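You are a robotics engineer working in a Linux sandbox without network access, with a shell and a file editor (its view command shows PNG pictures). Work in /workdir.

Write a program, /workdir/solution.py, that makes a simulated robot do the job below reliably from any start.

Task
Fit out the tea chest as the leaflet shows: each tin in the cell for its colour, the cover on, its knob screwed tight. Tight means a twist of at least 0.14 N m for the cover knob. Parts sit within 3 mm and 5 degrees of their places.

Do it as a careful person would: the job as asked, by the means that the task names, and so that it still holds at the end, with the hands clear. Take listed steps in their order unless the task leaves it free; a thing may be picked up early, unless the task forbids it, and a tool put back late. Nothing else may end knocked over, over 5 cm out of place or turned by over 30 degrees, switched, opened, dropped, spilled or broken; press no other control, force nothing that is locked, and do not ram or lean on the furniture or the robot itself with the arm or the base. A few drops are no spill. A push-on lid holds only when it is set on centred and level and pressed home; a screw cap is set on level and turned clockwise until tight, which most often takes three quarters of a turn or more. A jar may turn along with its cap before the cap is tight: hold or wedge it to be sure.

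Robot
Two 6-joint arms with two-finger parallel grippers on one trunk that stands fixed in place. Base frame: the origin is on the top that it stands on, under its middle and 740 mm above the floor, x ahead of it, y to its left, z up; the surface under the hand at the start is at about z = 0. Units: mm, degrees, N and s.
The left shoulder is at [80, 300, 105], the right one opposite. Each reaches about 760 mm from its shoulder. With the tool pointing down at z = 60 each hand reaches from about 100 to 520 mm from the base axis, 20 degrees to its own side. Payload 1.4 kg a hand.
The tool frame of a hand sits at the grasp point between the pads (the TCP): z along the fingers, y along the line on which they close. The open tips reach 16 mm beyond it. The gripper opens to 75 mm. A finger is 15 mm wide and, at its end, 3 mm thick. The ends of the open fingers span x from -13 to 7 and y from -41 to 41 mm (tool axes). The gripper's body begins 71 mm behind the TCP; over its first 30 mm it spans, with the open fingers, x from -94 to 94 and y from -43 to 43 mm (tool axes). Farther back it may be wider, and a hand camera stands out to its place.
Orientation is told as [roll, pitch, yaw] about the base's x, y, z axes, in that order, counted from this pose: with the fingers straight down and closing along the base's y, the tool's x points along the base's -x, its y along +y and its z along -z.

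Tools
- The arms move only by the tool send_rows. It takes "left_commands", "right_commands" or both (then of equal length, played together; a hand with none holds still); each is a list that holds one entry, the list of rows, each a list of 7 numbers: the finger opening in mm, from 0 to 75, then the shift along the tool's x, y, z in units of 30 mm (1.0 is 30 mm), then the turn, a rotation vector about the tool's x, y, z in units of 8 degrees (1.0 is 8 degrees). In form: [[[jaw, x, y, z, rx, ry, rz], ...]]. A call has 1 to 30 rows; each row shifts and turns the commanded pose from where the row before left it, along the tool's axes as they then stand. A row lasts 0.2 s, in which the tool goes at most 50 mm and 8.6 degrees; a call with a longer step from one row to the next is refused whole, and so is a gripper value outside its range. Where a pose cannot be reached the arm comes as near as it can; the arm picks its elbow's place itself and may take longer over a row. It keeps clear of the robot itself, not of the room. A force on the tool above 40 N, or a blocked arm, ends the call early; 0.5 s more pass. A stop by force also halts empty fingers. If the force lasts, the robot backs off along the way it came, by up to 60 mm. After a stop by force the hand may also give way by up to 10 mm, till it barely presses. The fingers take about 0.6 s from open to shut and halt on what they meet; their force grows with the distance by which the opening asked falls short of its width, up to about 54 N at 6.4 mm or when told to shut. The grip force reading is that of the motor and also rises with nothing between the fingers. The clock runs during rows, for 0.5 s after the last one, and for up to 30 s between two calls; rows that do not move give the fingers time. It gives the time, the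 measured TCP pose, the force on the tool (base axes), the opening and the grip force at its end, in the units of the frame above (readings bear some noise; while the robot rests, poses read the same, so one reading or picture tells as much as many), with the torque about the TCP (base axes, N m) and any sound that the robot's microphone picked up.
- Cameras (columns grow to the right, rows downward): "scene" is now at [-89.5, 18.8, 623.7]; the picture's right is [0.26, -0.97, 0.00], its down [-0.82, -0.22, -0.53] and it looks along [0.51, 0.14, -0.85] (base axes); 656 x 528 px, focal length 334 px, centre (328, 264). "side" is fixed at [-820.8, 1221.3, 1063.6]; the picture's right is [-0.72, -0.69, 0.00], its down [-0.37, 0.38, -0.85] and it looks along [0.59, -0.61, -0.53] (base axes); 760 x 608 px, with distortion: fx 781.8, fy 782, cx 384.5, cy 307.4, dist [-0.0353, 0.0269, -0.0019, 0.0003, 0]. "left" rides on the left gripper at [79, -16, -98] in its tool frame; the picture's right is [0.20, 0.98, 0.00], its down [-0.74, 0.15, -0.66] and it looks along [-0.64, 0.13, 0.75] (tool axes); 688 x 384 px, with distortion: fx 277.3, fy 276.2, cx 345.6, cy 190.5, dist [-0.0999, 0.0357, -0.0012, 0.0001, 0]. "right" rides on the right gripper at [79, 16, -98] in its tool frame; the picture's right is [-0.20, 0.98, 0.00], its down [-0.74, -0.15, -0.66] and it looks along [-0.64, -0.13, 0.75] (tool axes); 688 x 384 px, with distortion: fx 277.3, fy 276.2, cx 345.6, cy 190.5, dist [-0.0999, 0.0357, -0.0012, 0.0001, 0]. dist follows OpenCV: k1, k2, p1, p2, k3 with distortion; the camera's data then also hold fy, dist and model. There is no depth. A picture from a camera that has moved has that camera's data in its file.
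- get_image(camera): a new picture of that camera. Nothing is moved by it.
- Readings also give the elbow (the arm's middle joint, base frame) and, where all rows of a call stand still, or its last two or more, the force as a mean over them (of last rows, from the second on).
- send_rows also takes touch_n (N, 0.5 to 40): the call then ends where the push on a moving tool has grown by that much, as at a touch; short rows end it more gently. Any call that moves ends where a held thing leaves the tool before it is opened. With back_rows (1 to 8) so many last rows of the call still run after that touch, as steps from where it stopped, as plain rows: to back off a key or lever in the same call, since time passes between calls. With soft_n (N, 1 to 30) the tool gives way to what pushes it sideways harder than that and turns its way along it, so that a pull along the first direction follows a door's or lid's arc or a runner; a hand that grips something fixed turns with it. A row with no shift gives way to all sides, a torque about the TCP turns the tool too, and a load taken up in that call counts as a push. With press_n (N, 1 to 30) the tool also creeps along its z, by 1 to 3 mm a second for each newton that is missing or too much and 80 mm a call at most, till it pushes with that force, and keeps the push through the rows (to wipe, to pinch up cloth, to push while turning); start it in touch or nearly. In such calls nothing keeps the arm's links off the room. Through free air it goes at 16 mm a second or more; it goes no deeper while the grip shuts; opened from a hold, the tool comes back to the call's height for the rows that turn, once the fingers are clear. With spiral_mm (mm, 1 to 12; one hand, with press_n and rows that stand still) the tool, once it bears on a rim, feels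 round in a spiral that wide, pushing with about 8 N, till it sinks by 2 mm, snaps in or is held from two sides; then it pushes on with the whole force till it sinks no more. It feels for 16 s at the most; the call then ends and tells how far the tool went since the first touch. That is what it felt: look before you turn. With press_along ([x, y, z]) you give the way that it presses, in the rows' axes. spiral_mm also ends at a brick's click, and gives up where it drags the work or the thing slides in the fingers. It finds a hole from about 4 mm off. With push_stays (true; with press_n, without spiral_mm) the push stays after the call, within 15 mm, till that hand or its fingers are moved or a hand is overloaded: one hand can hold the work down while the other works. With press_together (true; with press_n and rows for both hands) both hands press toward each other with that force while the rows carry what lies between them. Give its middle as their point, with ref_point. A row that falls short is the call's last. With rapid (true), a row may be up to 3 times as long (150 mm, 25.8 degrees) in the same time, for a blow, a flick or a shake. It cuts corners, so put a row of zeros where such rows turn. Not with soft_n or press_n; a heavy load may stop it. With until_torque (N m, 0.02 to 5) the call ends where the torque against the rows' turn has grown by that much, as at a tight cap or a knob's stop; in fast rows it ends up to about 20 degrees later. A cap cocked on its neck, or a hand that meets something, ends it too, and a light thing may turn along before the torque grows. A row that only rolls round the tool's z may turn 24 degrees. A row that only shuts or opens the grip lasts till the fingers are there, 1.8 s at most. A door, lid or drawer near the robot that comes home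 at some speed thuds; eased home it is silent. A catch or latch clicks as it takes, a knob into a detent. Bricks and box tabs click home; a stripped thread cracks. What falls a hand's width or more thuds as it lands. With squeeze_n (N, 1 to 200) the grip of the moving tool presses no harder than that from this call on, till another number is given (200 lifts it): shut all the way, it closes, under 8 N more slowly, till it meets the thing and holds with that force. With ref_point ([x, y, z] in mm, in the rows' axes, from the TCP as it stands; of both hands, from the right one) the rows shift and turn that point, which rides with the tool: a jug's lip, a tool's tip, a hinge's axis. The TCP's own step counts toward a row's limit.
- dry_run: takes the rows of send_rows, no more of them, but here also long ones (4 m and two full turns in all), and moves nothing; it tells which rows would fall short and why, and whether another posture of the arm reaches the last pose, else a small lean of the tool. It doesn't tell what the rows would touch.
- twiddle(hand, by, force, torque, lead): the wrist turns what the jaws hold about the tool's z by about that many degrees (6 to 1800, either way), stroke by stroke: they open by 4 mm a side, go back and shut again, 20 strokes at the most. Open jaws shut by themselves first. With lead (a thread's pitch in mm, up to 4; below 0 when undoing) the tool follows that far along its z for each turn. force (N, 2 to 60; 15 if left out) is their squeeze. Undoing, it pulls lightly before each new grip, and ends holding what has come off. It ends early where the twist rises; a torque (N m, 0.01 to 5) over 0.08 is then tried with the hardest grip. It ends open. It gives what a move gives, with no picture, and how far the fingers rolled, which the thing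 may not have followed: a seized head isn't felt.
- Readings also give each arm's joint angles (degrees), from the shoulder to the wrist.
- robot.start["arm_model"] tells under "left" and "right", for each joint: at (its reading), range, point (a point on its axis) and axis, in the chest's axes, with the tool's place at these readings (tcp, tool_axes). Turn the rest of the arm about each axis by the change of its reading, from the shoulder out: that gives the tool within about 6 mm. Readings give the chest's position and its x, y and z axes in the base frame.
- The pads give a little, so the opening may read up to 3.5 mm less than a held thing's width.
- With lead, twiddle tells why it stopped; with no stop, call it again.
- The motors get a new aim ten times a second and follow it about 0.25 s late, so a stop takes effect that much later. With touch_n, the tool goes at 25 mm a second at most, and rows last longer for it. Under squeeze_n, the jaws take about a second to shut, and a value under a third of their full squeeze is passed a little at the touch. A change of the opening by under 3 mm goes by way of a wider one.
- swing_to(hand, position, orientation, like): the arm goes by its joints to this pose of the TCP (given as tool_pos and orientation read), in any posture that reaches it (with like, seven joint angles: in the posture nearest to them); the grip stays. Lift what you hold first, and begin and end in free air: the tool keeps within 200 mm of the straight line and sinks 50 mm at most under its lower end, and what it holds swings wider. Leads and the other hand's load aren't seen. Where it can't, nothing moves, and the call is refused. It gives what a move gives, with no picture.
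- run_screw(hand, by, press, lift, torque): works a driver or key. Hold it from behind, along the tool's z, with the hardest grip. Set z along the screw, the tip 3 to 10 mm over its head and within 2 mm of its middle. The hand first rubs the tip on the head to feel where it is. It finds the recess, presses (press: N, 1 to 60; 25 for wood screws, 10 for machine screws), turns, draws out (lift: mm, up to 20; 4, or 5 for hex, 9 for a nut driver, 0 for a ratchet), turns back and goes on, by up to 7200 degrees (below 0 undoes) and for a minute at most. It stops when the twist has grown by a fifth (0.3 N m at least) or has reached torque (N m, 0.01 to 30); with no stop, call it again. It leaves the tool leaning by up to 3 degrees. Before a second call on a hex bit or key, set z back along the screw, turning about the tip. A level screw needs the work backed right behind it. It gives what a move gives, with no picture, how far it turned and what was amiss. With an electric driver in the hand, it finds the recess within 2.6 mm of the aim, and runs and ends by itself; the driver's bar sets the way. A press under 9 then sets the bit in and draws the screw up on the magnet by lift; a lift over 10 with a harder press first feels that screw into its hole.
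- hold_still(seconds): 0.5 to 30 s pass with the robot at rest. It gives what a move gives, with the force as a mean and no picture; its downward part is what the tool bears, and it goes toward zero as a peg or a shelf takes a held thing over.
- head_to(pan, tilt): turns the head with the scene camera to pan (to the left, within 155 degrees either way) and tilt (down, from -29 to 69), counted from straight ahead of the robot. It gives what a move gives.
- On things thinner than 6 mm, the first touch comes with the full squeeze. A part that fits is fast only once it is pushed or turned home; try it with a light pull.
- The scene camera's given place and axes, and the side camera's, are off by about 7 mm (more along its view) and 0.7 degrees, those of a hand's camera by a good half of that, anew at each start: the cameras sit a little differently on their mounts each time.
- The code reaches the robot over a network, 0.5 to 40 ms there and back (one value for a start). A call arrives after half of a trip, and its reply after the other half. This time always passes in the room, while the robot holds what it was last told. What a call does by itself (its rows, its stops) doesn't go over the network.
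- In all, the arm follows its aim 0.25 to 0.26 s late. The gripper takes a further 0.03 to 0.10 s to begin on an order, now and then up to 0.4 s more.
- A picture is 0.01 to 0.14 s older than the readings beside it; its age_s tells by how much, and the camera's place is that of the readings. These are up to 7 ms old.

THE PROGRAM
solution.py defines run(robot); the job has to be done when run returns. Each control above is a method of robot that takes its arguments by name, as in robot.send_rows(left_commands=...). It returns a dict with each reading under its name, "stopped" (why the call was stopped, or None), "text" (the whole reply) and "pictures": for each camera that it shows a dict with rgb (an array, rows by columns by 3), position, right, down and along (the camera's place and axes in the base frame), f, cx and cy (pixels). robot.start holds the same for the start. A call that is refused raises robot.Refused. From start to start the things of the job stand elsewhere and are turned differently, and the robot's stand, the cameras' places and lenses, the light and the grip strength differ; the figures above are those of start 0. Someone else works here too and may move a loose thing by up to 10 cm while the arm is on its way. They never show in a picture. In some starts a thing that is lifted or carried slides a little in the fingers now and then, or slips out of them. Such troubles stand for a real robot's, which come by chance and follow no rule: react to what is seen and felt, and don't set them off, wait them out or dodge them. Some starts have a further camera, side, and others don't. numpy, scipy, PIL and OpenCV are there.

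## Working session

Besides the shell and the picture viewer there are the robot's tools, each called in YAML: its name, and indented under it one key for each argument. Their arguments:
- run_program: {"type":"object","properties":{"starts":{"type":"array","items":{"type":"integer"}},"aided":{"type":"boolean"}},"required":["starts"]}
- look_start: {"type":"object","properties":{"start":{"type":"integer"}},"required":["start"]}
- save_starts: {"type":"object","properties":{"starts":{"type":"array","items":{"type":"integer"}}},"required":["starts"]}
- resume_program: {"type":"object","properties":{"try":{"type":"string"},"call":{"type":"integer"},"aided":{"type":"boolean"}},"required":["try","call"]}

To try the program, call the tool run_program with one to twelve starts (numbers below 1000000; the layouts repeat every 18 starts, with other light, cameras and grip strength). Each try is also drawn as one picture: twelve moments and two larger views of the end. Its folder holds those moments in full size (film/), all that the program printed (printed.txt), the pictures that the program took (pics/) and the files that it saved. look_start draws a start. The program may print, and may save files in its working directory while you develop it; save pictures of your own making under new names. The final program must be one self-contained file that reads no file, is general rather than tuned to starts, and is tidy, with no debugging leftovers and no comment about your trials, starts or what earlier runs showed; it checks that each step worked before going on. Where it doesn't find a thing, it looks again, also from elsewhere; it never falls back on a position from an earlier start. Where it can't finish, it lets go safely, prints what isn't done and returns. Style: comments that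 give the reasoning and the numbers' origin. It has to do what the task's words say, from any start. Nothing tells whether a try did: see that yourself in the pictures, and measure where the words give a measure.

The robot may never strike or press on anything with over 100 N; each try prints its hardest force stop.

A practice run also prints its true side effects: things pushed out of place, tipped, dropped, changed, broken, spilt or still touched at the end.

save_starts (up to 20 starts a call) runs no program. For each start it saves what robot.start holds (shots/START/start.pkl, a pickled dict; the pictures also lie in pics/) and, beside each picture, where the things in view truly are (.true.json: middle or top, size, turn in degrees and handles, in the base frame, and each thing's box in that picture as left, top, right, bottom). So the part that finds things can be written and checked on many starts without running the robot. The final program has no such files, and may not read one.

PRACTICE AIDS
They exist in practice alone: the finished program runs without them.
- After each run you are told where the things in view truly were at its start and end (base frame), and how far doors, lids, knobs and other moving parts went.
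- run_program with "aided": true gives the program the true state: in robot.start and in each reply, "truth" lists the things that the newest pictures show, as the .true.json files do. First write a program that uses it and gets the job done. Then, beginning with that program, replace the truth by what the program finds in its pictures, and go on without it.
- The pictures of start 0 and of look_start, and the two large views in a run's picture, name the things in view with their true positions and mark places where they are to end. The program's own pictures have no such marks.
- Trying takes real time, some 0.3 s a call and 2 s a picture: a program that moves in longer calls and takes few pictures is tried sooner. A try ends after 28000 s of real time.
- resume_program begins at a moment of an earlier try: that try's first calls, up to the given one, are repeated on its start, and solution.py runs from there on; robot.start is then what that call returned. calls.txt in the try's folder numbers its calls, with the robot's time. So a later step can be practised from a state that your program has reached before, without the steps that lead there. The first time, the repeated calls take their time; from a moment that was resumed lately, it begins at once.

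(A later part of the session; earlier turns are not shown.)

```bash
cd /workdir && ls && wc -l src/* && cat build.py && cat tmp/e1.py && cat sm lg ed.py
```

```text
build.py
ed.py
lg
pics
runs
shots
sm
solution.py
src
start0
tmp
    16 src/00_head.py
   136 src/10_geometry.py
    95 src/20_kinematics.py
   372 src/30_vision.py
   333 src/40_things.py
    51 src/42_hand.py
   140 src/45_dev.py
   344 src/50_arm.py
   276 src/60_bench.py
   197 src/70_handling.py
   310 src/80_job.py
  2270 total
#!/usr/bin/env python3
"""build.py [final | extra.py ...]: joins src/NN_*.py into solution.py. Lines tagged #DEV and src/*_dev.py are left out of 'final'."""
import glob,sys,re
final='final' in sys.argv[1:]
def join(final,extra=()):
    parts=[]
    for f in sorted(glob.glob('/workdir/src/[0-9]*.py'))+list(extra):
        if final and f.endswith('_dev.py'): continue
        t=open(f).read()
        if final: t=''.join(l for l in t.splitlines(True) if '#DEV' not in l)
        parts.append(t.strip('\n')+'\n')
    return '\n\n'.join(parts)
open('/workdir/tmp/lib.py','w').write(join(False))
if 'lib' not in sys.argv[1:]:
    t=join(final,[a for a in sys.argv[1:] if a.endswith('.py')])
    for a in sys.argv[1:]:
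        if a.endswith('.pk'):
            import base64,zlib
            t=t.replace('SAVED = None','SAVED = %r'%base64.b64encode(zlib.compress(open(a,'rb').read())).decode())
    open('/workdir/solution.py','w').write(t)
def run(robot):
    def steps(job):
        try:
            for p in job.parts:
                if p not in job.done:
                    job.fit(p)
        except Setback as e:
            note('NOT DONE', e)
        job.finish()
    drive(robot, steps)
#!/bin/bash
# sm run : short account of a batch
for d in /workdir/runs/$1*; do echo "== $(basename $d): $(grep -s CHECKPOINT $d/log.txt | grep -v 'held\|recover' | tail -1 | cut -d' ' -f1,2,4,5)"
grep -sE "SETBACK|TRUTH|REPLY|Error|Setback:|Missing:|Refused|confirm.*False|NOT DONE" $d/log.txt | sed 's/  */ /g; s/\.0\b//g; s/; the commanded pose is now the measured one//; s/REPLY send_rows stopped.*heard/heard/; s/, .stopped in.*//' | cut -c1-${W:-150} | head -${H:-14}; done
#!/bin/bash
# lg run [from-pattern]
f=$(ls -d /workdir/runs/$1*|tail -1)/log.txt
sed -n "/${2:-.}/,\$p" $f | grep -vE "borne|fingers|sight " | sed 's/  */ /g; s/\[ /[/g; s/ \]/]/g; s/array//g; s/\. / /g' | cut -c1-${3:-200}
"""tiny edit helper: sub(file, old, new) / cut(file, start, end, new)"""
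def _p(f):
    import glob
    return glob.glob('/workdir/src/%s*'%f)[0]
def sub(f,old,new,n=1):
    t=open(_p(f)).read();assert t.count(old)>=1 and (n==0 or t.count(old)==n),(f,t.count(old),old[:60]);open(_p(f),'w').write(t.replace(old,new))
def cut(f,start,end,new):
    t=open(_p(f)).read();assert t.count(start)==1,(f,t.count(start),start);a=t.index(start);b=t.index(end,a+1) if end else len(t);open(_p(f),'w').write(t[:a]+new+t[b:])
def add(f,new): open(_p(f),'a').write(new)
```

```bash
cd /workdir && cat src/00_head.py src/10_geometry.py src/20_kinematics.py src/45_dev.py
```

```text
"""Fit out the tea chest in the leaflet's order: dividers, tins, cover, knob.

Units are mm, degrees, N and s. A pose is a 4 x 4 matrix in the base frame.
"""
import collections
import contextlib
import copy
import functools
import itertools
import math

import cv2
import numpy as np
from scipy.ndimage import gaussian_filter1d, maximum_filter1d
from scipy.optimize import least_squares
from scipy.spatial import ConvexHull, KDTree
# ---------------------------------------------------------------- geometry

X, Y, Z = np.eye(3)


def spin(vector):
    """The rotation matrix of a rotation vector given in degrees."""
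    return cv2.Rodrigues(np.radians(np.asarray(vector, float)))[0]


def spin_of(matrix):
    """The rotation vector of a matrix, in degrees."""
    sine = np.array([matrix[2, 1] - matrix[1, 2], matrix[0, 2] - matrix[2, 0],
                     matrix[1, 0] - matrix[0, 1]]) / 2
    if length(sine) < 1e-3 and np.trace(matrix) > 0:  # OpenCV rounds tiny turns to zero
        return np.degrees(sine)
    return np.degrees(cv2.Rodrigues(np.ascontiguousarray(matrix))[0].ravel())


def length(vector):
    return np.sqrt(np.einsum("...i,...i->...", vector, vector))


def unit(vector):
    vector = np.asarray(vector, float)
    return vector / (length(vector)[..., None] + 1e-12)


def heading(vector):
    return math.degrees(math.atan2(vector[1], vector[0]))


def angle_between(a, b):
    return math.degrees(math.acos(np.clip(unit(a) @ unit(b), -1, 1)))


def frame(position=(0, 0, 0), axes=None):
    pose = np.eye(4)
    pose[:3, 3] = position
    if axes is not None:
        pose[:3, :3] = axes
    return pose


def inverse(pose):
    return frame(-pose[:3, 3] @ pose[:3, :3], pose[:3, :3].T)


def carry(pose, points):
    """Points given in a pose's own axes, in the axes that the pose is given in."""
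    return np.asarray(points, float) @ pose[:3, :3].T + pose[:3, 3]


def nudged(pose, change):
    """A pose after a shift and a turn (six numbers), both in its own axes."""
    return pose @ frame(change[:3], spin(change[3:6]))


def change_between(a, b):
    """The change that nudges pose a into pose b."""
    step = inverse(a) @ b
    return np.r_[step[:3, 3], spin_of(step[:3, :3])]


def raised(pose, height):
    return frame(height * Z) @ pose


def drawn_off(tool, distance):
    """A tool's pose moved upward in the plane of its pads, the way that it leaves a hold."""
    return frame(distance * unit(Z - tool[2, 1] * tool[:3, 1])) @ tool


def circle(count, first=0.0, last=360.0):
    """Unit vectors in the x-y plane, spread evenly over an arc."""
    angles = np.radians(first + (last - first) * (np.arange(count) + 0.5) / count)
    return np.c_[np.cos(angles), np.sin(angles), np.zeros(count)]


class Solid:
    """A box, or a cylinder along z, given by its middle and its half sizes."""

    def __init__(self, middle, half, is_round=False):
        self.middle = np.array(middle, float)
        self.half = np.array(half, float)
        self.is_round = is_round

    def distance(self, points):
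        """How far points are from the surface; negative inside."""
        local = np.abs(points - self.middle)
        if self.is_round:
            over = np.stack([np.hypot(local[..., 0], local[..., 1]) - self.half[0],
                             local[..., 2] - self.half[2]], -1)
        else:
            over = local - self.half
        return length(np.maximum(over, 0)) + np.minimum(over.max(-1), 0)

    def hides(self, eye, points, grow):
        """Whether the solid, grown on all sides, cuts the lines from an eye to points."""
        start, way, half = eye - self.middle, points - eye + 1e-9, self.half + grow
        ends = np.array([(-half - start) / way, (half - start) / way])
        enter, leave = ends.min(0).max(-1), ends.max(0).min(-1)
        if self.is_round:
            square = (way[..., :2] ** 2).sum(-1)
            nearest = -(way[..., :2] @ start[:2]) / square
            spread = nearest ** 2 - (start[:2] @ start[:2] - half[0] ** 2) / square
            spread = np.sqrt(np.maximum(spread, 0))
            enter, leave = np.maximum(enter, nearest - spread), np.minimum(leave, nearest + spread)
        return np.maximum(enter, 0) < np.minimum(leave, 1)

    def skin(self, gap=20.0):
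        """Points on the surface, at most about a gap apart."""
        steps = [np.linspace(-1, 1, int(2 * half / gap) + 2) for half in self.half]
        if self.is_round:
            points = np.vstack([circle(12) + z * Z for z in steps[2]] + [Z, -Z])
        else:
            points = np.array(list(itertools.product(*steps)))
            points = points[np.abs(points).max(1) == 1]
        return self.middle + points * self.half


class Hull:
    """The convex solid around some corners."""

    def __init__(self, corners):
        self.corners = np.array(corners, float)
        self.faces = ConvexHull(self.corners).equations

    def distance(self, points):
        return (points @ self.faces[:, :3].T + self.faces[:, 3]).max(-1)

    def hides(self, eye, points, grow):
        rate = (points - eye) @ self.faces[:, :3].T + 1e-9
        crossing = (grow - self.faces[:, :3] @ eye - self.faces[:, 3]) / rate
        return (np.where(rate < 0, crossing, 0).max(-1, initial=0)
                < np.where(rate > 0, crossing, 1).min(-1, initial=1))
# ---------------------------------------------------------------- the arm's build
# Link lengths and joint ranges are those of robot.start["arm_model"]. The right arm and
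# hand mirror the left ones; side is 1 for left and -1 for right.

LOWEST = np.array([-148.0, -88, 2, -88, 2, -118])
HIGHEST = np.array([173.0, 118, 175, 88, 178, 118])
UPPER_ARM, FOREARM, WRIST = 264.0, np.array([245.0, 0, 60]), 74.0
WRIST_TO_TCP = np.array([44.0, 0, 166.3])  # in the tool's axes
TOOL_AHEAD = np.array([[0, 0, 1.0], [0, 1, 0], [-1, 0, 0]])
TOOL_DOWN = np.diag([-1.0, 1, -1])
REST = np.array([0.0, -40, 105, 75, 90, 0])  # the hand high and drawn in
SWEEP = np.array([7, 7, 6, 4, 3, 2.0])  # about how many mm the hand goes for a degree of each joint
STIFFNESS = np.radians([80, 80, 80, 10, 10, 10])  # of the joints, N m a degree, from force and lag
OPEN, TIP = 75.0, 16.0  # the full opening; how far the tips reach beyond the TCP


def shoulder(side):
    return np.array([60.0, 300.0 * side, 105.0])


def links(side, joints):
    """A point on each joint's axis, these axes, and the tool's pose."""
    hinges = (-side * Z, Y, Y, Y, side * Z, -side * X)
    reaches = (20 * X, UPPER_ARM * Z, FOREARM, WRIST * X, 0 * X, 0 * X)
    point, axes, points, directions = shoulder(side), np.eye(3), [], []
    for hinge, reach, angle in zip(hinges, reaches, joints - np.array([0, 0, 90, 0, 90, 0])):
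        points.append(point)
        directions.append(axes @ hinge)
        axes = axes @ spin(hinge * angle)
        point = point + axes @ reach
    axes = axes @ TOOL_AHEAD
    return np.array(points), np.array(directions), frame(point + axes @ WRIST_TO_TCP, axes)


def tool_pose(side, joints):
    return links(side, joints)[2]


def levers(side, joints, point=None):
    """How far a point on the tool (the TCP if none) goes for one degree of each joint."""
    points, axes, tool = links(side, joints)
    return np.radians(np.cross(axes, (tool[:3, 3] if point is None else point) - points)).T


def joints_for(side, pose):
    """The elbow-up joint angles for a pose, whatever their ranges; None beyond reach."""
    wrist = carry(pose, -WRIST_TO_TCP) - shoulder(side)
    swing = heading(wrist)
    rest = spin(-swing * Z) @ pose[:3, :3] @ TOOL_AHEAD.T  # pitch, then yaw, then roll
    pitch = (math.atan2(-rest[2, 0], rest[0, 0]) + math.pi / 2) % math.tau - math.pi / 2
    yaw = math.degrees(math.asin(np.clip(rest[1, 0], -1, 1)))
    roll = math.degrees(math.atan2(-rest[1, 2], rest[1, 1]))
    out = math.hypot(*wrist[:2]) - 20 - WRIST * math.cos(pitch)
    up = wrist[2] + WRIST * math.sin(pitch)
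    fore = math.hypot(*FOREARM)
    cosine = (out ** 2 + up ** 2 - UPPER_ARM ** 2 - fore ** 2) / (2 * UPPER_ARM * fore)
    if abs(cosine) > 1:
        return None
    bend = math.acos(cosine)
    lift = math.degrees(math.atan2(out, up)
                        - math.atan2(fore * math.sin(bend), UPPER_ARM + fore * cosine))
    elbow = math.degrees(bend + math.atan2(FOREARM[2], FOREARM[0]))
    return np.array([-side * swing, lift, elbow, math.degrees(pitch) - lift - elbow + 90,
                     90 + side * yaw, -side * roll])


def leeway(joints):
    """How many degrees are left to the nearest end of a joint's range."""
    if joints is None:
        return -99.0
    # The elbow is straight at 14 degrees; near that, the arm can't follow a line.
    return min((joints - LOWEST).min(), (HIGHEST - joints).min(), joints[2] - 25)


def load_torques(points, axes, tool, load):
    """The N m on each joint of a load, given as its middle in the tool's axes and its weight."""
    arms = carry(tool, load[:3]) - points
    return 1e-3 * load[3] * (arms[:, 0] * axes[:, 1] - arms[:, 1] * axes[:, 0])


def weight_torques(points, axes, tool):
    """The N m that the links' weight puts on each joint. The masses are rough guesses for
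    an arm of this size: they only shape the sag, whose size is fitted."""
    middles = np.array([points[1], points[1:3].mean(0), points[2:4].mean(0), points[4],
                        points[4] + 20 * tool[:3, 2], points[4] + tool[:3, :3] @ [15, 0, 70]])
    masses = np.triu(np.tile([0.1, 1.4, 1.0, 0.45, 0.35, 0.7], (6, 1)))
    moments = masses @ middles - masses.sum(1)[:, None] * points
    return 9.81e-3 * (moments[:, 0] * axes[:, 1] - moments[:, 1] * axes[:, 0])


def camera_mount(side):
    """The hand camera's stated pose in the tool's axes."""
    axes = np.array([[0.2027 * side, 0.9792, 0], [-0.7387, 0.153 * side, -0.6564],
                     [-0.6428, 0.1329 * side, 0.7544]]).T
    return frame([78.6, -16.3 * side, -98.0], spin(spin_of(axes)))
import pickle, time, os, resource
cv2.setNumThreads(1)
np.set_printoptions(precision=2, suppress=True, linewidth=200)
DEV = dict(n=0, sketch=False, dir='.', clock=0, calls=0)


def watchdog(seconds):
    import threading, _thread
    for wait, act in ((seconds, _thread.interrupt_main), (seconds + 60, lambda: os._exit(1))):
        timer = threading.Timer(wait, act)
        timer.daemon = True
        timer.start()


def note(*a):
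    with open(DEV['dir'] + '/log.txt', 'a') as f:
        print('[%d %.0f]' % (DEV['calls'], DEV['clock']), *a, file=f)


def drawn(fit, view, s=2):
    im = cv2.resize((np.clip(view.rgb[..., ::-1] * 1.2, 0, 1) ** .8 * 255).astype(np.uint8), None, fx=s, fy=s, interpolation=cv2.INTER_CUBIC)
    t = Trace(view, fit.thing, fit.pose, fit.others, 4)
    if len(t.kinds):
        o, sc, _ = t.peaks(1.2)
        for p, a, b in zip(t.pixels, o, sc):
            cv2.circle(im, tuple(int(v) for v in ((p + .5) * s - .5) * 16), 16, (0, 255, 0) if abs(a) < 1.2 and b > .4 else (0, 0, 255), -1, cv2.LINE_AA, 4)
    cv2.putText(im, '%s n%d %.2f' % (fit.thing.name, fit.count, fit.share), (5, im.shape[0] - 8), 0, .8, (0, 255, 255), 2)
    return im


def sketch(fit):
    if DEV['sketch']:
        DEV['n'] += 1
        cv2.imwrite('%s/f%03d_%03d_%s.jpg' % (DEV['dir'], DEV['calls'], DEV['n'], fit.thing.name.replace(' ', '')), drawn(fit, fit.views[-1]), [cv2.IMWRITE_JPEG_QUALITY, 85])


PLAIN = ('stopped', 'text', 'clock', 'truth', 'pictures', 'chest position', 'chest axes', 'head pan, tilt', 'taken')


class Watched:
    def __init__(self, robot):
        self.robot, self.start, self.Refused = robot, robot.start, robot.Refused
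        DEV['truth'] = robot.start.get('truth')
        DEV['t0'] = time.time()

    def __getattr__(self, name):
        def call(**kw):
            DEV['calls'] += 1
            reply = getattr(self.robot, name)(**kw)
            DEV['truth'] = reply.get('truth') or DEV['truth']
            watch_truth(reply)
            DEV['clock'] = reply.get('clock', DEV['clock'])
            odd = {k: v for k, v in reply.items() if k not in PLAIN and not k.startswith(('left_', 'right_')) and 'allow a turn' not in k}
            if odd or reply['stopped']:
                note('REPLY', name, reply['stopped'], odd)
            return reply
        return call


def heard(arm):
    with open('moves.txt', 'a') as f:
        print(DEV['calls'], arm.name[0], 'at', arm.tool[:3, 3].round(1), 'q', arm.joints.round(0), 'lag', arm.aim - arm.joints, 'F', arm.force.round(1), 'M', arm.moment, 'w', arm.opening, file=f)


def keep(arm, view, picture):
    pickle.dump(dict(picture={k: v for k, v in picture.items() if k != 'rgb'}, pose=view.pose, truth=DEV['truth'], arms=[(a.side, a.joints, a.opening, a.calibration.values) for a in DEV['job'].arms], **(dict(tool=arm.tool, side=arm.side, opening=arm.opening, joints=arm.joints, lean=arm.lean, values=arm.calibration.values) if arm else {})), open('v%03d.pkl' % DEV['calls'], 'wb'))


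def truth(name):
    name = {'cover': 'chest cover', 'tea chest': 'tea chest'}.get(name, name.split()[0])
    return [(t['centre'], t['yaw'], t['tilt']) for t in DEV['truth'] or [] if name in t['name']]


def watch_truth(reply):
    for t in reply.get('truth') or []:
        if 'short' not in t['name']:
            last = DEV.setdefault('last', {}).get(t['name'])
            DEV['last'][t['name']] = t['centre']
            job = DEV.get('job')
            handled = [p.name.split()[0] for p in getattr(job, 'handled', []) + [a.load for a in getattr(job, 'arms', []) if a.load]]
            if last is not None and length(np.subtract(last, t['centre'])) > 5 and {'chest cover': 'cover', 'cover knob': 'knob'}.get(t['name'], t['name'].split()[0]) not in handled:
                note('TRUTH moved', t['name'], last, t['centre'], t['yaw'], t['tilt'])
    for arm in getattr(DEV.get('job'), 'arms', []):
        if arm.load:
            DEV['job'].handled = [arm.load]


class Saver(pickle.Pickler):
    def persistent_id(self, obj):
        if isinstance(obj, Watched):
            return ('robot',)
        if isinstance(obj, View):
            return ('view',)
        if isinstance(obj, type) and globals().get(obj.__name__) is obj:
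            return ('class', obj.__name__)


def checkpoint(job, label):
    with open('ck_%d_%s.pk' % (DEV['calls'], label.replace(' ', '')), 'wb') as f:
        Saver(f).dump((job, DEV['calls']))
    note('CHECKPOINT', label, 'real %.0f cpu %.0f mem %.0f' % (time.time() - DEV['t0'], time.process_time(), resource.getrusage(0).ru_maxrss / 1024))


def restored(robot, data):
    import io, base64, zlib

    class Loader(pickle.Unpickler):
        def persistent_load(self, key):
            return robot if key[0] == 'robot' else None if key[0] == 'view' else globals()[key[1]]
    job, DEV['calls'] = Loader(io.BytesIO(zlib.decompress(base64.b64decode(data)) if isinstance(data, str) else data)).load()
    robot.start.setdefault('pictures', {}).setdefault('scene', dict(position=[-90, 0, 620]))
    fresh = globals().get('Job', Bench)(robot)
    job.__class__ = fresh.__class__
    for a, b in zip(*[[j, *j.arms, *j.parts, *[a.calibration for a in j.arms]] for j in (job, fresh)]):
        for k, v in b.__dict__.items():
            if k not in a.__dict__ or k in ('home', 'colour', 'solids'):
                a.__dict__[k] = v
    job.views = []
    DEV['job'] = job
    return job


SAVED = None


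def drive(robot, steps):
    import traceback
    robot = Watched(robot)
    watchdog(3000)
    try:
        if SAVED:
            job = restored(robot, SAVED)
        else:
            job = DEV['job'] = Job(robot)
            job.survey()
            checkpoint(job, 'cal')
        steps(job)
    except (Exception, KeyboardInterrupt):
        note(traceback.format_exc()[-900:])
    note('END real %.0f cpu %.0f' % (time.time() - DEV['t0'], time.process_time()))
```

```bash
cd /workdir && cat src/30_vision.py
```

```text
# ---------------------------------------------------------------- measuring in pictures

# What a mark of a model looks like in a picture.
OUTLINE, DARK_INSIDE, LIGHT_INSIDE, CREASE, LIGHT_LINE, DARK_LINE, ANY_LINE = range(7)


def marks(points, tangents, outward, kind):
    """Marks are rows of ten numbers: a point, its edge's direction, the way out, the kind."""
    rows = np.empty((len(points), 10))
    rows[:, :3], rows[:, 3:6], rows[:, 6:9], rows[:, 9] = points, tangents, outward, kind
    return rows


def line_marks(a, b, outward, kind, gap=5.0):
    a, b = np.array(a, float), np.array(b, float)
    count = max(2, int(length(b - a) / gap))
    return marks(a + np.outer((np.arange(count) + 0.5) / count, b - a), unit(b - a), outward, kind)


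def ring_marks(middle, radius, kind, count):
    spokes = circle(count)
    return marks(middle + radius * spokes, spokes[:, [1, 0, 2]] * [-1, 1, 0], spokes, kind)


def box_marks(box, eye, kind=OUTLINE, gap=5.0):
    """The outline of a box as an eye sees it."""
    eye = eye - box.middle
    rows = [np.empty((0, 10))]
    for along, one, other in ((X, Y, Z), (Y, Z, X), (Z, X, Y)):
        for a, b in itertools.product((one, -one), (other, -other)):
            sees_a, sees_b = (eye @ n > abs(box.half @ n) for n in (a, b))
            if sees_a != sees_b:
                middle, reach = box.middle + (a + b) * box.half, along * box.half
                rows.append(line_marks(middle - reach, middle + reach, a + b, kind, gap))
    return np.vstack(rows)


def turned_marks(profile, eye, gap):
    """The outline of a turned shape, whose profile lists (radius, z) from foot to top."""
    corners = np.array([(0, profile[0][1]), *profile, (0, profile[-1][1])], float)
    normals = unit(np.diff(corners, axis=0)[:, ::-1] * [1, -1]) + [1e-9, 0]
    # Each face of the profile is in view up to this angle on either side of the eye.
    cosines = corners[:-1, 0] - normals[:, 1] / normals[:, 0] * (eye[2] - corners[:-1, 1])
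    spreads = np.degrees(np.arccos(np.clip(cosines / (length(eye[:2]) + 1e-9), -1, 1)))
    rows = []
    for ends in (heading(eye) + spreads, heading(eye) - spreads):
        for face, (radius, z) in enumerate(profile, 1):
            arc = ends[face - 1:face + 1]
            spokes = circle(round(math.radians(np.ptp(arc)) * radius / gap), *arc)
            out, up = normals[face - 1] + normals[face]
            rows.append(marks(radius * spokes + z * Z, spokes[:, [1, 0, 2]] * [-1, 1, 0],
                              out * spokes + up * Z, OUTLINE))
            if 0 < spreads[face] < 180 and corners[face + 1, 1] - z > gap:
                spoke = circle(1, ends[face], ends[face])[0]
                a, b = corners[face:face + 2] @ [spoke, Z]
                rows.append(line_marks(a, b, normals[face] @ [spoke, Z], OUTLINE, gap))
    rows = np.vstack(rows)
    # A mark with more of the shape before or behind it is no outline.
    rays = rows[:, :3] + np.linspace(-30, 30, 21)[:, None, None] * unit(rows[:, :3] - eye)
    radii = np.interp(rays[..., 2], corners[1:-1, 1], corners[1:-1, 0], 0, 0)
    return rows[(length(rays[..., :2]) > radii - 0.3).all(0)]


def sample(image, pixels):
    """An image's values at pixel places of any array shape."""
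    flat = np.clip(pixels, -1e4, 1e4).astype(np.float32).reshape(-1, 2)
    count = len(flat)
    grid = np.resize(flat, (count // 1024 + 1, 1024, 2))  # remap wants a picture-like map
    values = cv2.remap(image, grid, None, cv2.INTER_LINEAR, borderMode=cv2.BORDER_REPLICATE)
    return values.reshape(-1, *image.shape[2:])[:count].reshape(pixels.shape[:-1] + image.shape[2:])


class View:
    """A picture with its lens and the best known pose of its camera."""

    def __init__(self, picture, pose=None):
        self.pose = self.stated_pose(picture) if pose is None else pose
        self.focal = np.array([picture["f"], picture.get("fy", picture["f"])])
        self.centre = np.array([picture["cx"], picture["cy"]]) - 0.5  # to pixel middles
        self.lens = np.array(picture.get("dist", np.zeros(5)), float)
        self.size = np.array(picture["rgb"].shape[1::-1])
        self.raw = np.array(picture["rgb"], np.uint8)  # dozens of views are kept, so as bytes
        self.gains = self.white_balance()
        self.matches = {}
        self.screens = []  # the robot's own parts, which may stand in the way

    @staticmethod
    def stated_pose(picture):
        axes = np.array([picture["right"], picture["down"], picture["along"]], float).T
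        return frame(picture["position"], spin(spin_of(axes)))

    def white_balance(self):
        """Gains that take out the colour cast. The board and the worktop are grey and white, and
        they make up most of the brighter half of what is seen of the work area."""
        rgb = self.raw.astype(np.float32)
        ground = np.mgrid[60:560:12, -560:620:12, 0:1].reshape(3, -1).T
        seen = sample(rgb, self.project(ground[self.shows(ground)]))
        if len(seen) < 30:
            seen = rgb[::8, ::8].reshape(-1, 3)
        seen = seen[seen.min(1) >= np.percentile(seen.min(1), 60)]
        return 0.65 / np.maximum(np.median(seen, 0), 25)

    @property
    def rgb(self):
        return cv2.transform(self.raw.astype(np.float32), np.diag(self.gains))

    @property
    def hsv(self):
        return cv2.cvtColor(cv2.GaussianBlur(self.rgb, (0, 0), 0.8), cv2.COLOR_RGB2HSV)

    @property
    def eye(self):
        return self.pose[:3, 3]

    def grain(self):
        """Each pixel's edge as a vector at twice its angle, so that both sides of a line
        add up and clutter cancels. Its length goes from 0 (plain) to 1 (a clear edge)."""
        logs = cv2.GaussianBlur(np.log(self.rgb + 0.08), (0, 0), 0.8)
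        across, down = np.gradient(logs, axis=(1, 0))
        doubled = np.dstack([(across ** 2 - down ** 2).sum(2), 2 * (across * down).sum(2)])
        return cv2.GaussianBlur(doubled / (length(doubled)[..., None] + 0.015 ** 2), (0, 0), 1.2)

    def project(self, points):
        local = (np.asarray(points, float) - self.eye) @ self.pose[:3, :3]
        depth = np.maximum(local[..., 2], 1e-3)
        x, y = np.clip(local[..., 0] / depth, -9, 9), np.clip(local[..., 1] / depth, -9, 9)
        k1, k2, p1, p2, k3 = self.lens
        square = np.minimum(x * x + y * y, 3)  # the lens formula folds back outside the picture
        gain = 1 + square * (k1 + square * (k2 + square * k3))
        return self.centre + self.focal * np.stack(
            [x * gain + 2 * p1 * x * y + p2 * (square + 2 * x * x),
             y * gain + p1 * (square + 2 * y * y) + 2 * p2 * x * y], -1)

    def on_level(self, pixels, height):
        """Where the rays through pixels meet a level plane (far away if they never do)."""
        plain = (np.asarray(pixels, float).reshape(-1, 1, 2) - self.centre) / self.focal
        plain = cv2.undistortPoints(plain, np.eye(3), self.lens).reshape(-1, 2)
        rays = np.c_[plain, np.ones(len(plain))] @ self.pose[:3, :3].T
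        return self.eye + rays * ((height - self.eye[2]) / np.minimum(rays[:, 2], -1e-3))[:, None]

    def shows(self, points, others=(), grow=2.0):
        """Which points lie in the picture and behind none of the other things."""
        pixels = self.project(points)
        seen = ((pixels > 4) & (pixels < self.size - 5)).all(-1)
        for other in others:
            seen &= ~other.hides(self.eye, points, grow)
        return seen

    def unscreened(self):
        """For every eighth pixel, whether it sees past the robot to the worktop."""
        pixels = np.mgrid[:self.size[0]:8, :self.size[1]:8].T
        seen = self.shows(self.on_level(pixels, 30), self.screens, 0)
        return seen.reshape(pixels.shape[:2]).astype(np.float32)

    def sharpness(self, points):
        """The pixels to a mm at points near the worktop; 0 where they are out of sight."""
        pixels = self.project(points)
        border = np.clip(np.minimum(pixels, self.size - pixels).min(-1) / 30, 0, 1)
        return (self.focal[0] / length(points - self.eye) * border
                * sample(self.unscreened, pixels / 8))


class Trace:
    """A thing's marks in one view, with the picture's profile across each of them."""

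    STEP = 0.5  # px between the samples of a profile

    def __init__(self, view, thing, pose, others, reach):
        rows = thing.facing_marks(carry(inverse(pose), view.eye))
        seen = view.shows(carry(pose, rows[:, :3]), [*others, *view.screens])
        rows, self.exposed = rows[seen], seen.sum() / max(len(seen), 1)
        self.points, self.kinds = rows[:, :3], rows[:, 9].astype(int)

        def drift(ways):
            return (view.project(carry(pose, self.points + 0.01 * ways)) - self.pixels) / 0.01

        self.pixels = view.project(carry(pose, self.points))
        normals = unit(drift(rows[:, 3:6])[:, ::-1] * [1, -1])
        self.normals = normals * np.sign((normals * drift(rows[:, 6:9])).sum(1) + 1e-9)[:, None]
        # How many pixels each mark moves outward for each mm and degree of the pose.
        ways = [X, Y, Z] + [np.radians(np.cross(axis, self.points)) for axis in (X, Y, Z)]
        self.slopes = np.stack([(drift(way) * self.normals).sum(1) for way in ways], 1)
        self.offsets = np.arange(-round(reach) - 4, round(reach) + 4.1, self.STEP)
        self.rate(view, thing)

    def rate(self, view, thing):
        """Scores each place on each profile from 0 to 1 for how well it fits the mark's kind."""
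        places = self.pixels[:, None] + self.offsets[:, None] * self.normals[:, None]
        aside = self.normals[:, None, ::-1] * [1, -1]
        colours = sample(view.rgb, np.array([places - aside, places, places + aside])).mean(0)
        # A camera blurs light, not grey values, so edges are placed with gamma 2.2 undone.
        edge = length(gaussian_filter1d(colours ** 2.2, 1.6, 1, order=1))
        logs = np.log(colours + 0.08)
        step = gaussian_filter1d(logs, 1.6, 1, order=1) / self.STEP
        bend = gaussian_filter1d(logs - logs.mean(1, keepdims=True), 2.2, 1, order=2) / self.STEP ** 2
        like = sample(thing.likeness(view), places)
        inside, outside = np.roll(like, 5, 1), np.roll(like, -5, 1)
        slant = 0.5 * length(step)  # the shoulder of a step is no line
        strengths = np.array([length(step) * (0.3 + 0.7 * inside) * (1 - thing.distinct * outside),
                              1.7 * step.mean(2), -1.7 * step.mean(2), length(step),
                              -1.7 * bend.mean(2) - slant, 1.7 * bend.mean(2) - slant,
                              length(bend) - slant])
        each = np.arange(len(self.kinds))
        self.strength = np.maximum(strengths[self.kinds, each], 0)
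        self.strength[:, :6] = self.strength[:, -6:] = 0
        # A change of 3 % a pixel is about three times the cameras' grain.
        self.score = self.strength ** 2 / (self.strength ** 2 + 0.03 ** 2)
        self.sharp = np.where((self.kinds < LIGHT_LINE)[:, None], edge, length(bend))
        self.rising = np.tanh(8 * step.mean(2)) * (self.kinds < LIGHT_LINE)[:, None]

    def support(self, changes, slack):
        """The summed score of the marks for each of many changes of the pose."""
        score = self.score * np.sqrt(self.strength / (maximum_filter1d(self.strength, 9, 1) + 1e-6))
        score = gaussian_filter1d(maximum_filter1d(score, 1 + 2 * int(slack), 1), slack, 1)
        at = np.rint((changes @ self.slopes.T - self.offsets[0]) / self.STEP).astype(int)
        return score[np.arange(len(score)), np.clip(at, 0, len(self.offsets) - 1)].sum(1)

    def peaks(self, width):
        """For each mark: the offset of its best edge nearby, its score, and its sense."""
        each = np.arange(len(self.kinds))
        at = (self.strength * np.exp(-0.5 * (self.offsets / width) ** 2)).argmax(1)
        score, rising = self.score[each, at], self.rising[each, at]
        around = np.clip(at, 4, len(self.offsets) - 5)[:, None] + np.arange(-3, 4)
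        at = around[each, self.sharp[each[:, None], around].argmax(1)]
        low, top, high = (self.sharp[each, at + k] for k in (-1, 0, 1))
        between = np.clip((high - low) / (2 * np.maximum(2 * top - low - high, 1e-9)), -0.5, 0.5)
        return self.offsets[at] + between * self.STEP, score, rising


class Fit:
    """A thing's pose, fitted to its edges in some views.

    doubt: how far off the first guess may be (one sigma, in the thing's own axes).
    Afterwards, count tells how many marks were found where the pose puts them, share
    which part of the marks in view that is, and spread the covariance of the pose.
    """

    NOISE = 0.5  # px; thrice the scatter of a mark, as neighbouring marks err together

    def __init__(self, thing, views, guess, doubt, others=()):
        self.thing, self.views, self.others = thing, views, others
        self.guess, self.doubt = guess, np.array(doubt, float)
        self.pose, self.count, self.share, self.exposed = guess, 0, 0.0, 0.0
        self.spread = np.diag(self.doubt ** 2)
        for scale in (1.0, 0.3):
            self.search(scale)
        for width in (2.0, 1.5, 1.2):
            self.polish(width)
        sketch(self)  #DEV

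    def traces(self, reach):
        traces = [Trace(view, self.thing, self.pose, self.others, reach) for view in self.views]
        return [trace for trace in traces if len(trace.kinds)]

    def search(self, scale):
        """Tries many poses at once and closes in on the best, so stray edges don't mislead."""
        slopes = [trace.slopes for trace in self.traces(1)]
        if not slopes:
            return
        slopes = np.vstack(slopes)
        traces = self.traces(np.clip(2.5 * scale * length(slopes * self.doubt).max(), 3, 45))
        so_far = change_between(self.guess, self.pose)
        dice = np.random.default_rng(0)
        changes = dice.normal(size=(2500, 6)) * self.doubt * scale * 1.2
        for _ in range(6):
            slack = np.clip((changes @ slopes.T).std(0).mean() / 2.5, 1, 6)
            worth = sum(trace.support(changes, slack) for trace in traces)
            worth -= 0.004 * len(slopes) * (((so_far + changes) / self.doubt) ** 2).sum(1)
            best = changes[np.argsort(-worth)[:25]]
            scatter = dice.normal(size=(700, 25)) @ (best - best.mean(0)) / 5
            changes = np.vstack([best, best[dice.integers(10, size=700)] + 0.7 * scatter])
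        self.pose = nudged(self.pose, best[0])

    def polish(self, width):
        """Robust least squares. A seventh unknown takes up how far light bleeds into dark."""
        traces = self.traces(4)
        if not traces:
            return
        offsets, scores, rising = np.hstack([trace.peaks(width) for trace in traces])
        slopes = np.c_[np.vstack([trace.slopes for trace in traces]), rising]
        firmness = 1 / np.r_[self.doubt, 0.15] ** 2
        so_far = np.r_[change_between(self.guess, self.pose), 0]
        change = np.zeros(7)
        for _ in range(6):
            misses = offsets - slopes @ change
            weights = scores / (1 + (misses / (0.7 * width)) ** 2) ** 2 / self.NOISE ** 2
            spread = np.linalg.inv(slopes.T * weights @ slopes + np.diag(firmness))
            change = spread @ (slopes.T @ (weights * offsets) - firmness * so_far)
        self.pose, self.spread = nudged(self.pose, change), spread[:6, :6]
        self.found = (np.abs(misses) < 1.2) & (scores > 0.4)
        self.kinds = np.hstack([trace.kinds for trace in traces])
        self.exposed = max(trace.exposed for trace in traces)
        self.count, self.share = int(self.found.sum()), float(self.found.mean())

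    def merit(self):
        """From 0 to 1: how well both edges and colour bear the pose out."""
        probes = carry(self.pose, self.thing.probes)
        likes = np.hstack([self.thing.probe(view, probes)[view.shows(probes, [*self.others, *view.screens])]
                           for view in self.views])
        colour = min(1, likes.mean() / 0.7) if len(likes) else 0.7
        return self.share * colour * min(1, self.exposed / 0.4)


def promise(thing, view, points):
    """How much there is of both a thing's colour and of edges about some points."""
    blur = min(20, 14 * view.focal[0] / np.median(length(points - view.eye)))
    return sample(np.sqrt(cv2.blur(length(view.grain), (int(3.5 * blur),) * 2).clip(0, 0.2))
                  * cv2.GaussianBlur(thing.likeness(view), (0, 0), blur / 3), view.project(points))


def resemblance(thing, view, rest, places):
    """How well a thing's edges and colour match a view, for places that lie close together."""
    pose = frame(places.mean(0)) @ rest
    rows = thing.facing_marks(carry(inverse(pose), view.eye))
    rows = rows[::1 + len(rows) // 60]
    x, y = unit(view.project(carry(pose, rows[:, :3] + 0.1 * rows[:, 3:6]))
                - view.project(carry(pose, rows[:, :3]))).T
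    grain = sample(view.grain, view.project(places[:, None] + carry(rest, rows[:, :3])))
    return ((grain * np.c_[y * y - x * x, -2 * x * y]).sum(2).mean(1)
            * thing.probe(view, places[:, None] + carry(rest, thing.probes)).mean(1))


def guesses_for(thing, views, rests, places, others=()):
    """The likeliest few poses of a thing that rests at one of many places, clear of others.
    Views count by their sharpness, and a place that few of them show counts for less."""
    for other in others:
        places = places[other.distance(places + 10 * Z) > 12]
    middles = places + carry(rests[0], thing.probes).mean(0)
    weights = np.array([view.sharpness(middles) for view in views])
    hope = sum(weight * promise(thing, view, middles) for weight, view in zip(weights, views))
    hope = hope / (weights.sum(0) + 0.5)
    numbers = np.floor(places[:, :2] / 80) @ [1, 100]  # within a tile, the thing looks alike
    tiles = sorted((np.flatnonzero(numbers == number) for number in np.unique(numbers[hope > 0.01])),
                   key=lambda tile: -hope[tile].max())
    found = []
    for tile in tiles[:thing.TILES]:
        tile = tile[hope[tile] > 0.4 * hope[tile].max()]
        group, weight = places[tile], weights[:, tile]
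        best = [k for k in np.argsort(-weight.sum(1))[:6] if weight[k].any()]
        # Views disagree by some millimetres, so a place also profits from its neighbours.
        gaps, neighbours = KDTree(group).query(group, range(1, min(len(group), 13) + 1))
        for rest in rests:
            worth = sum(weight[k] * (resemblance(thing, views[k], rest, group)[neighbours]
                                     * np.exp(-(gaps / 10) ** 2)).max(1) for k in best)
            worth = worth / (weight[best].sum(0) + 0.5)
            found.append((worth.max(), frame(group[worth.argmax()]) @ rest))
    found.sort(key=lambda entry: -entry[0])
    poses = []
    for worth, pose in found:
        if len(poses) == 5 or worth < 0.5 * found[0][0] and poses:
            break
        if not (any(thing.is_near(pose, other, 15, 25) for other in poses)
                or any(thing.clashes(pose, other) for other in others)):
            poses.append(pose)
    return poses


def borne_out(thing, views, guess, others):
    """Fits a guess in each of its four best views. Gives their joint merit and the pose."""
    points = carry(guess, thing.probes)
    weights = np.array([(view.sharpness(points) * view.shows(points, others)).mean() for view in views])
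    best = [k for k in np.argsort(-weights)[:4] if weights[k] > 0.1]
    fits = [Fit(thing, [views[k]], guess, thing.DOUBT, others) for k in best]
    merits = weights[best] * [fit.merit for fit in fits]
    if not merits.any():
        return 0.0, guess
    change = np.average([change_between(guess, fit.pose) for fit in fits], 0, merits ** 3)
    note('  borne', thing.name, guess[:3, 3].round(), round(angle_between(guess[:3, 2], Z)), np.array(best), weights[best], merits / weights[best], '-> %.2f' % (merits.sum() / (weights[best].sum() + 0.3)))  #DEV
    return merits.sum() / (weights[best].sum() + 0.3), nudged(guess, change)
```

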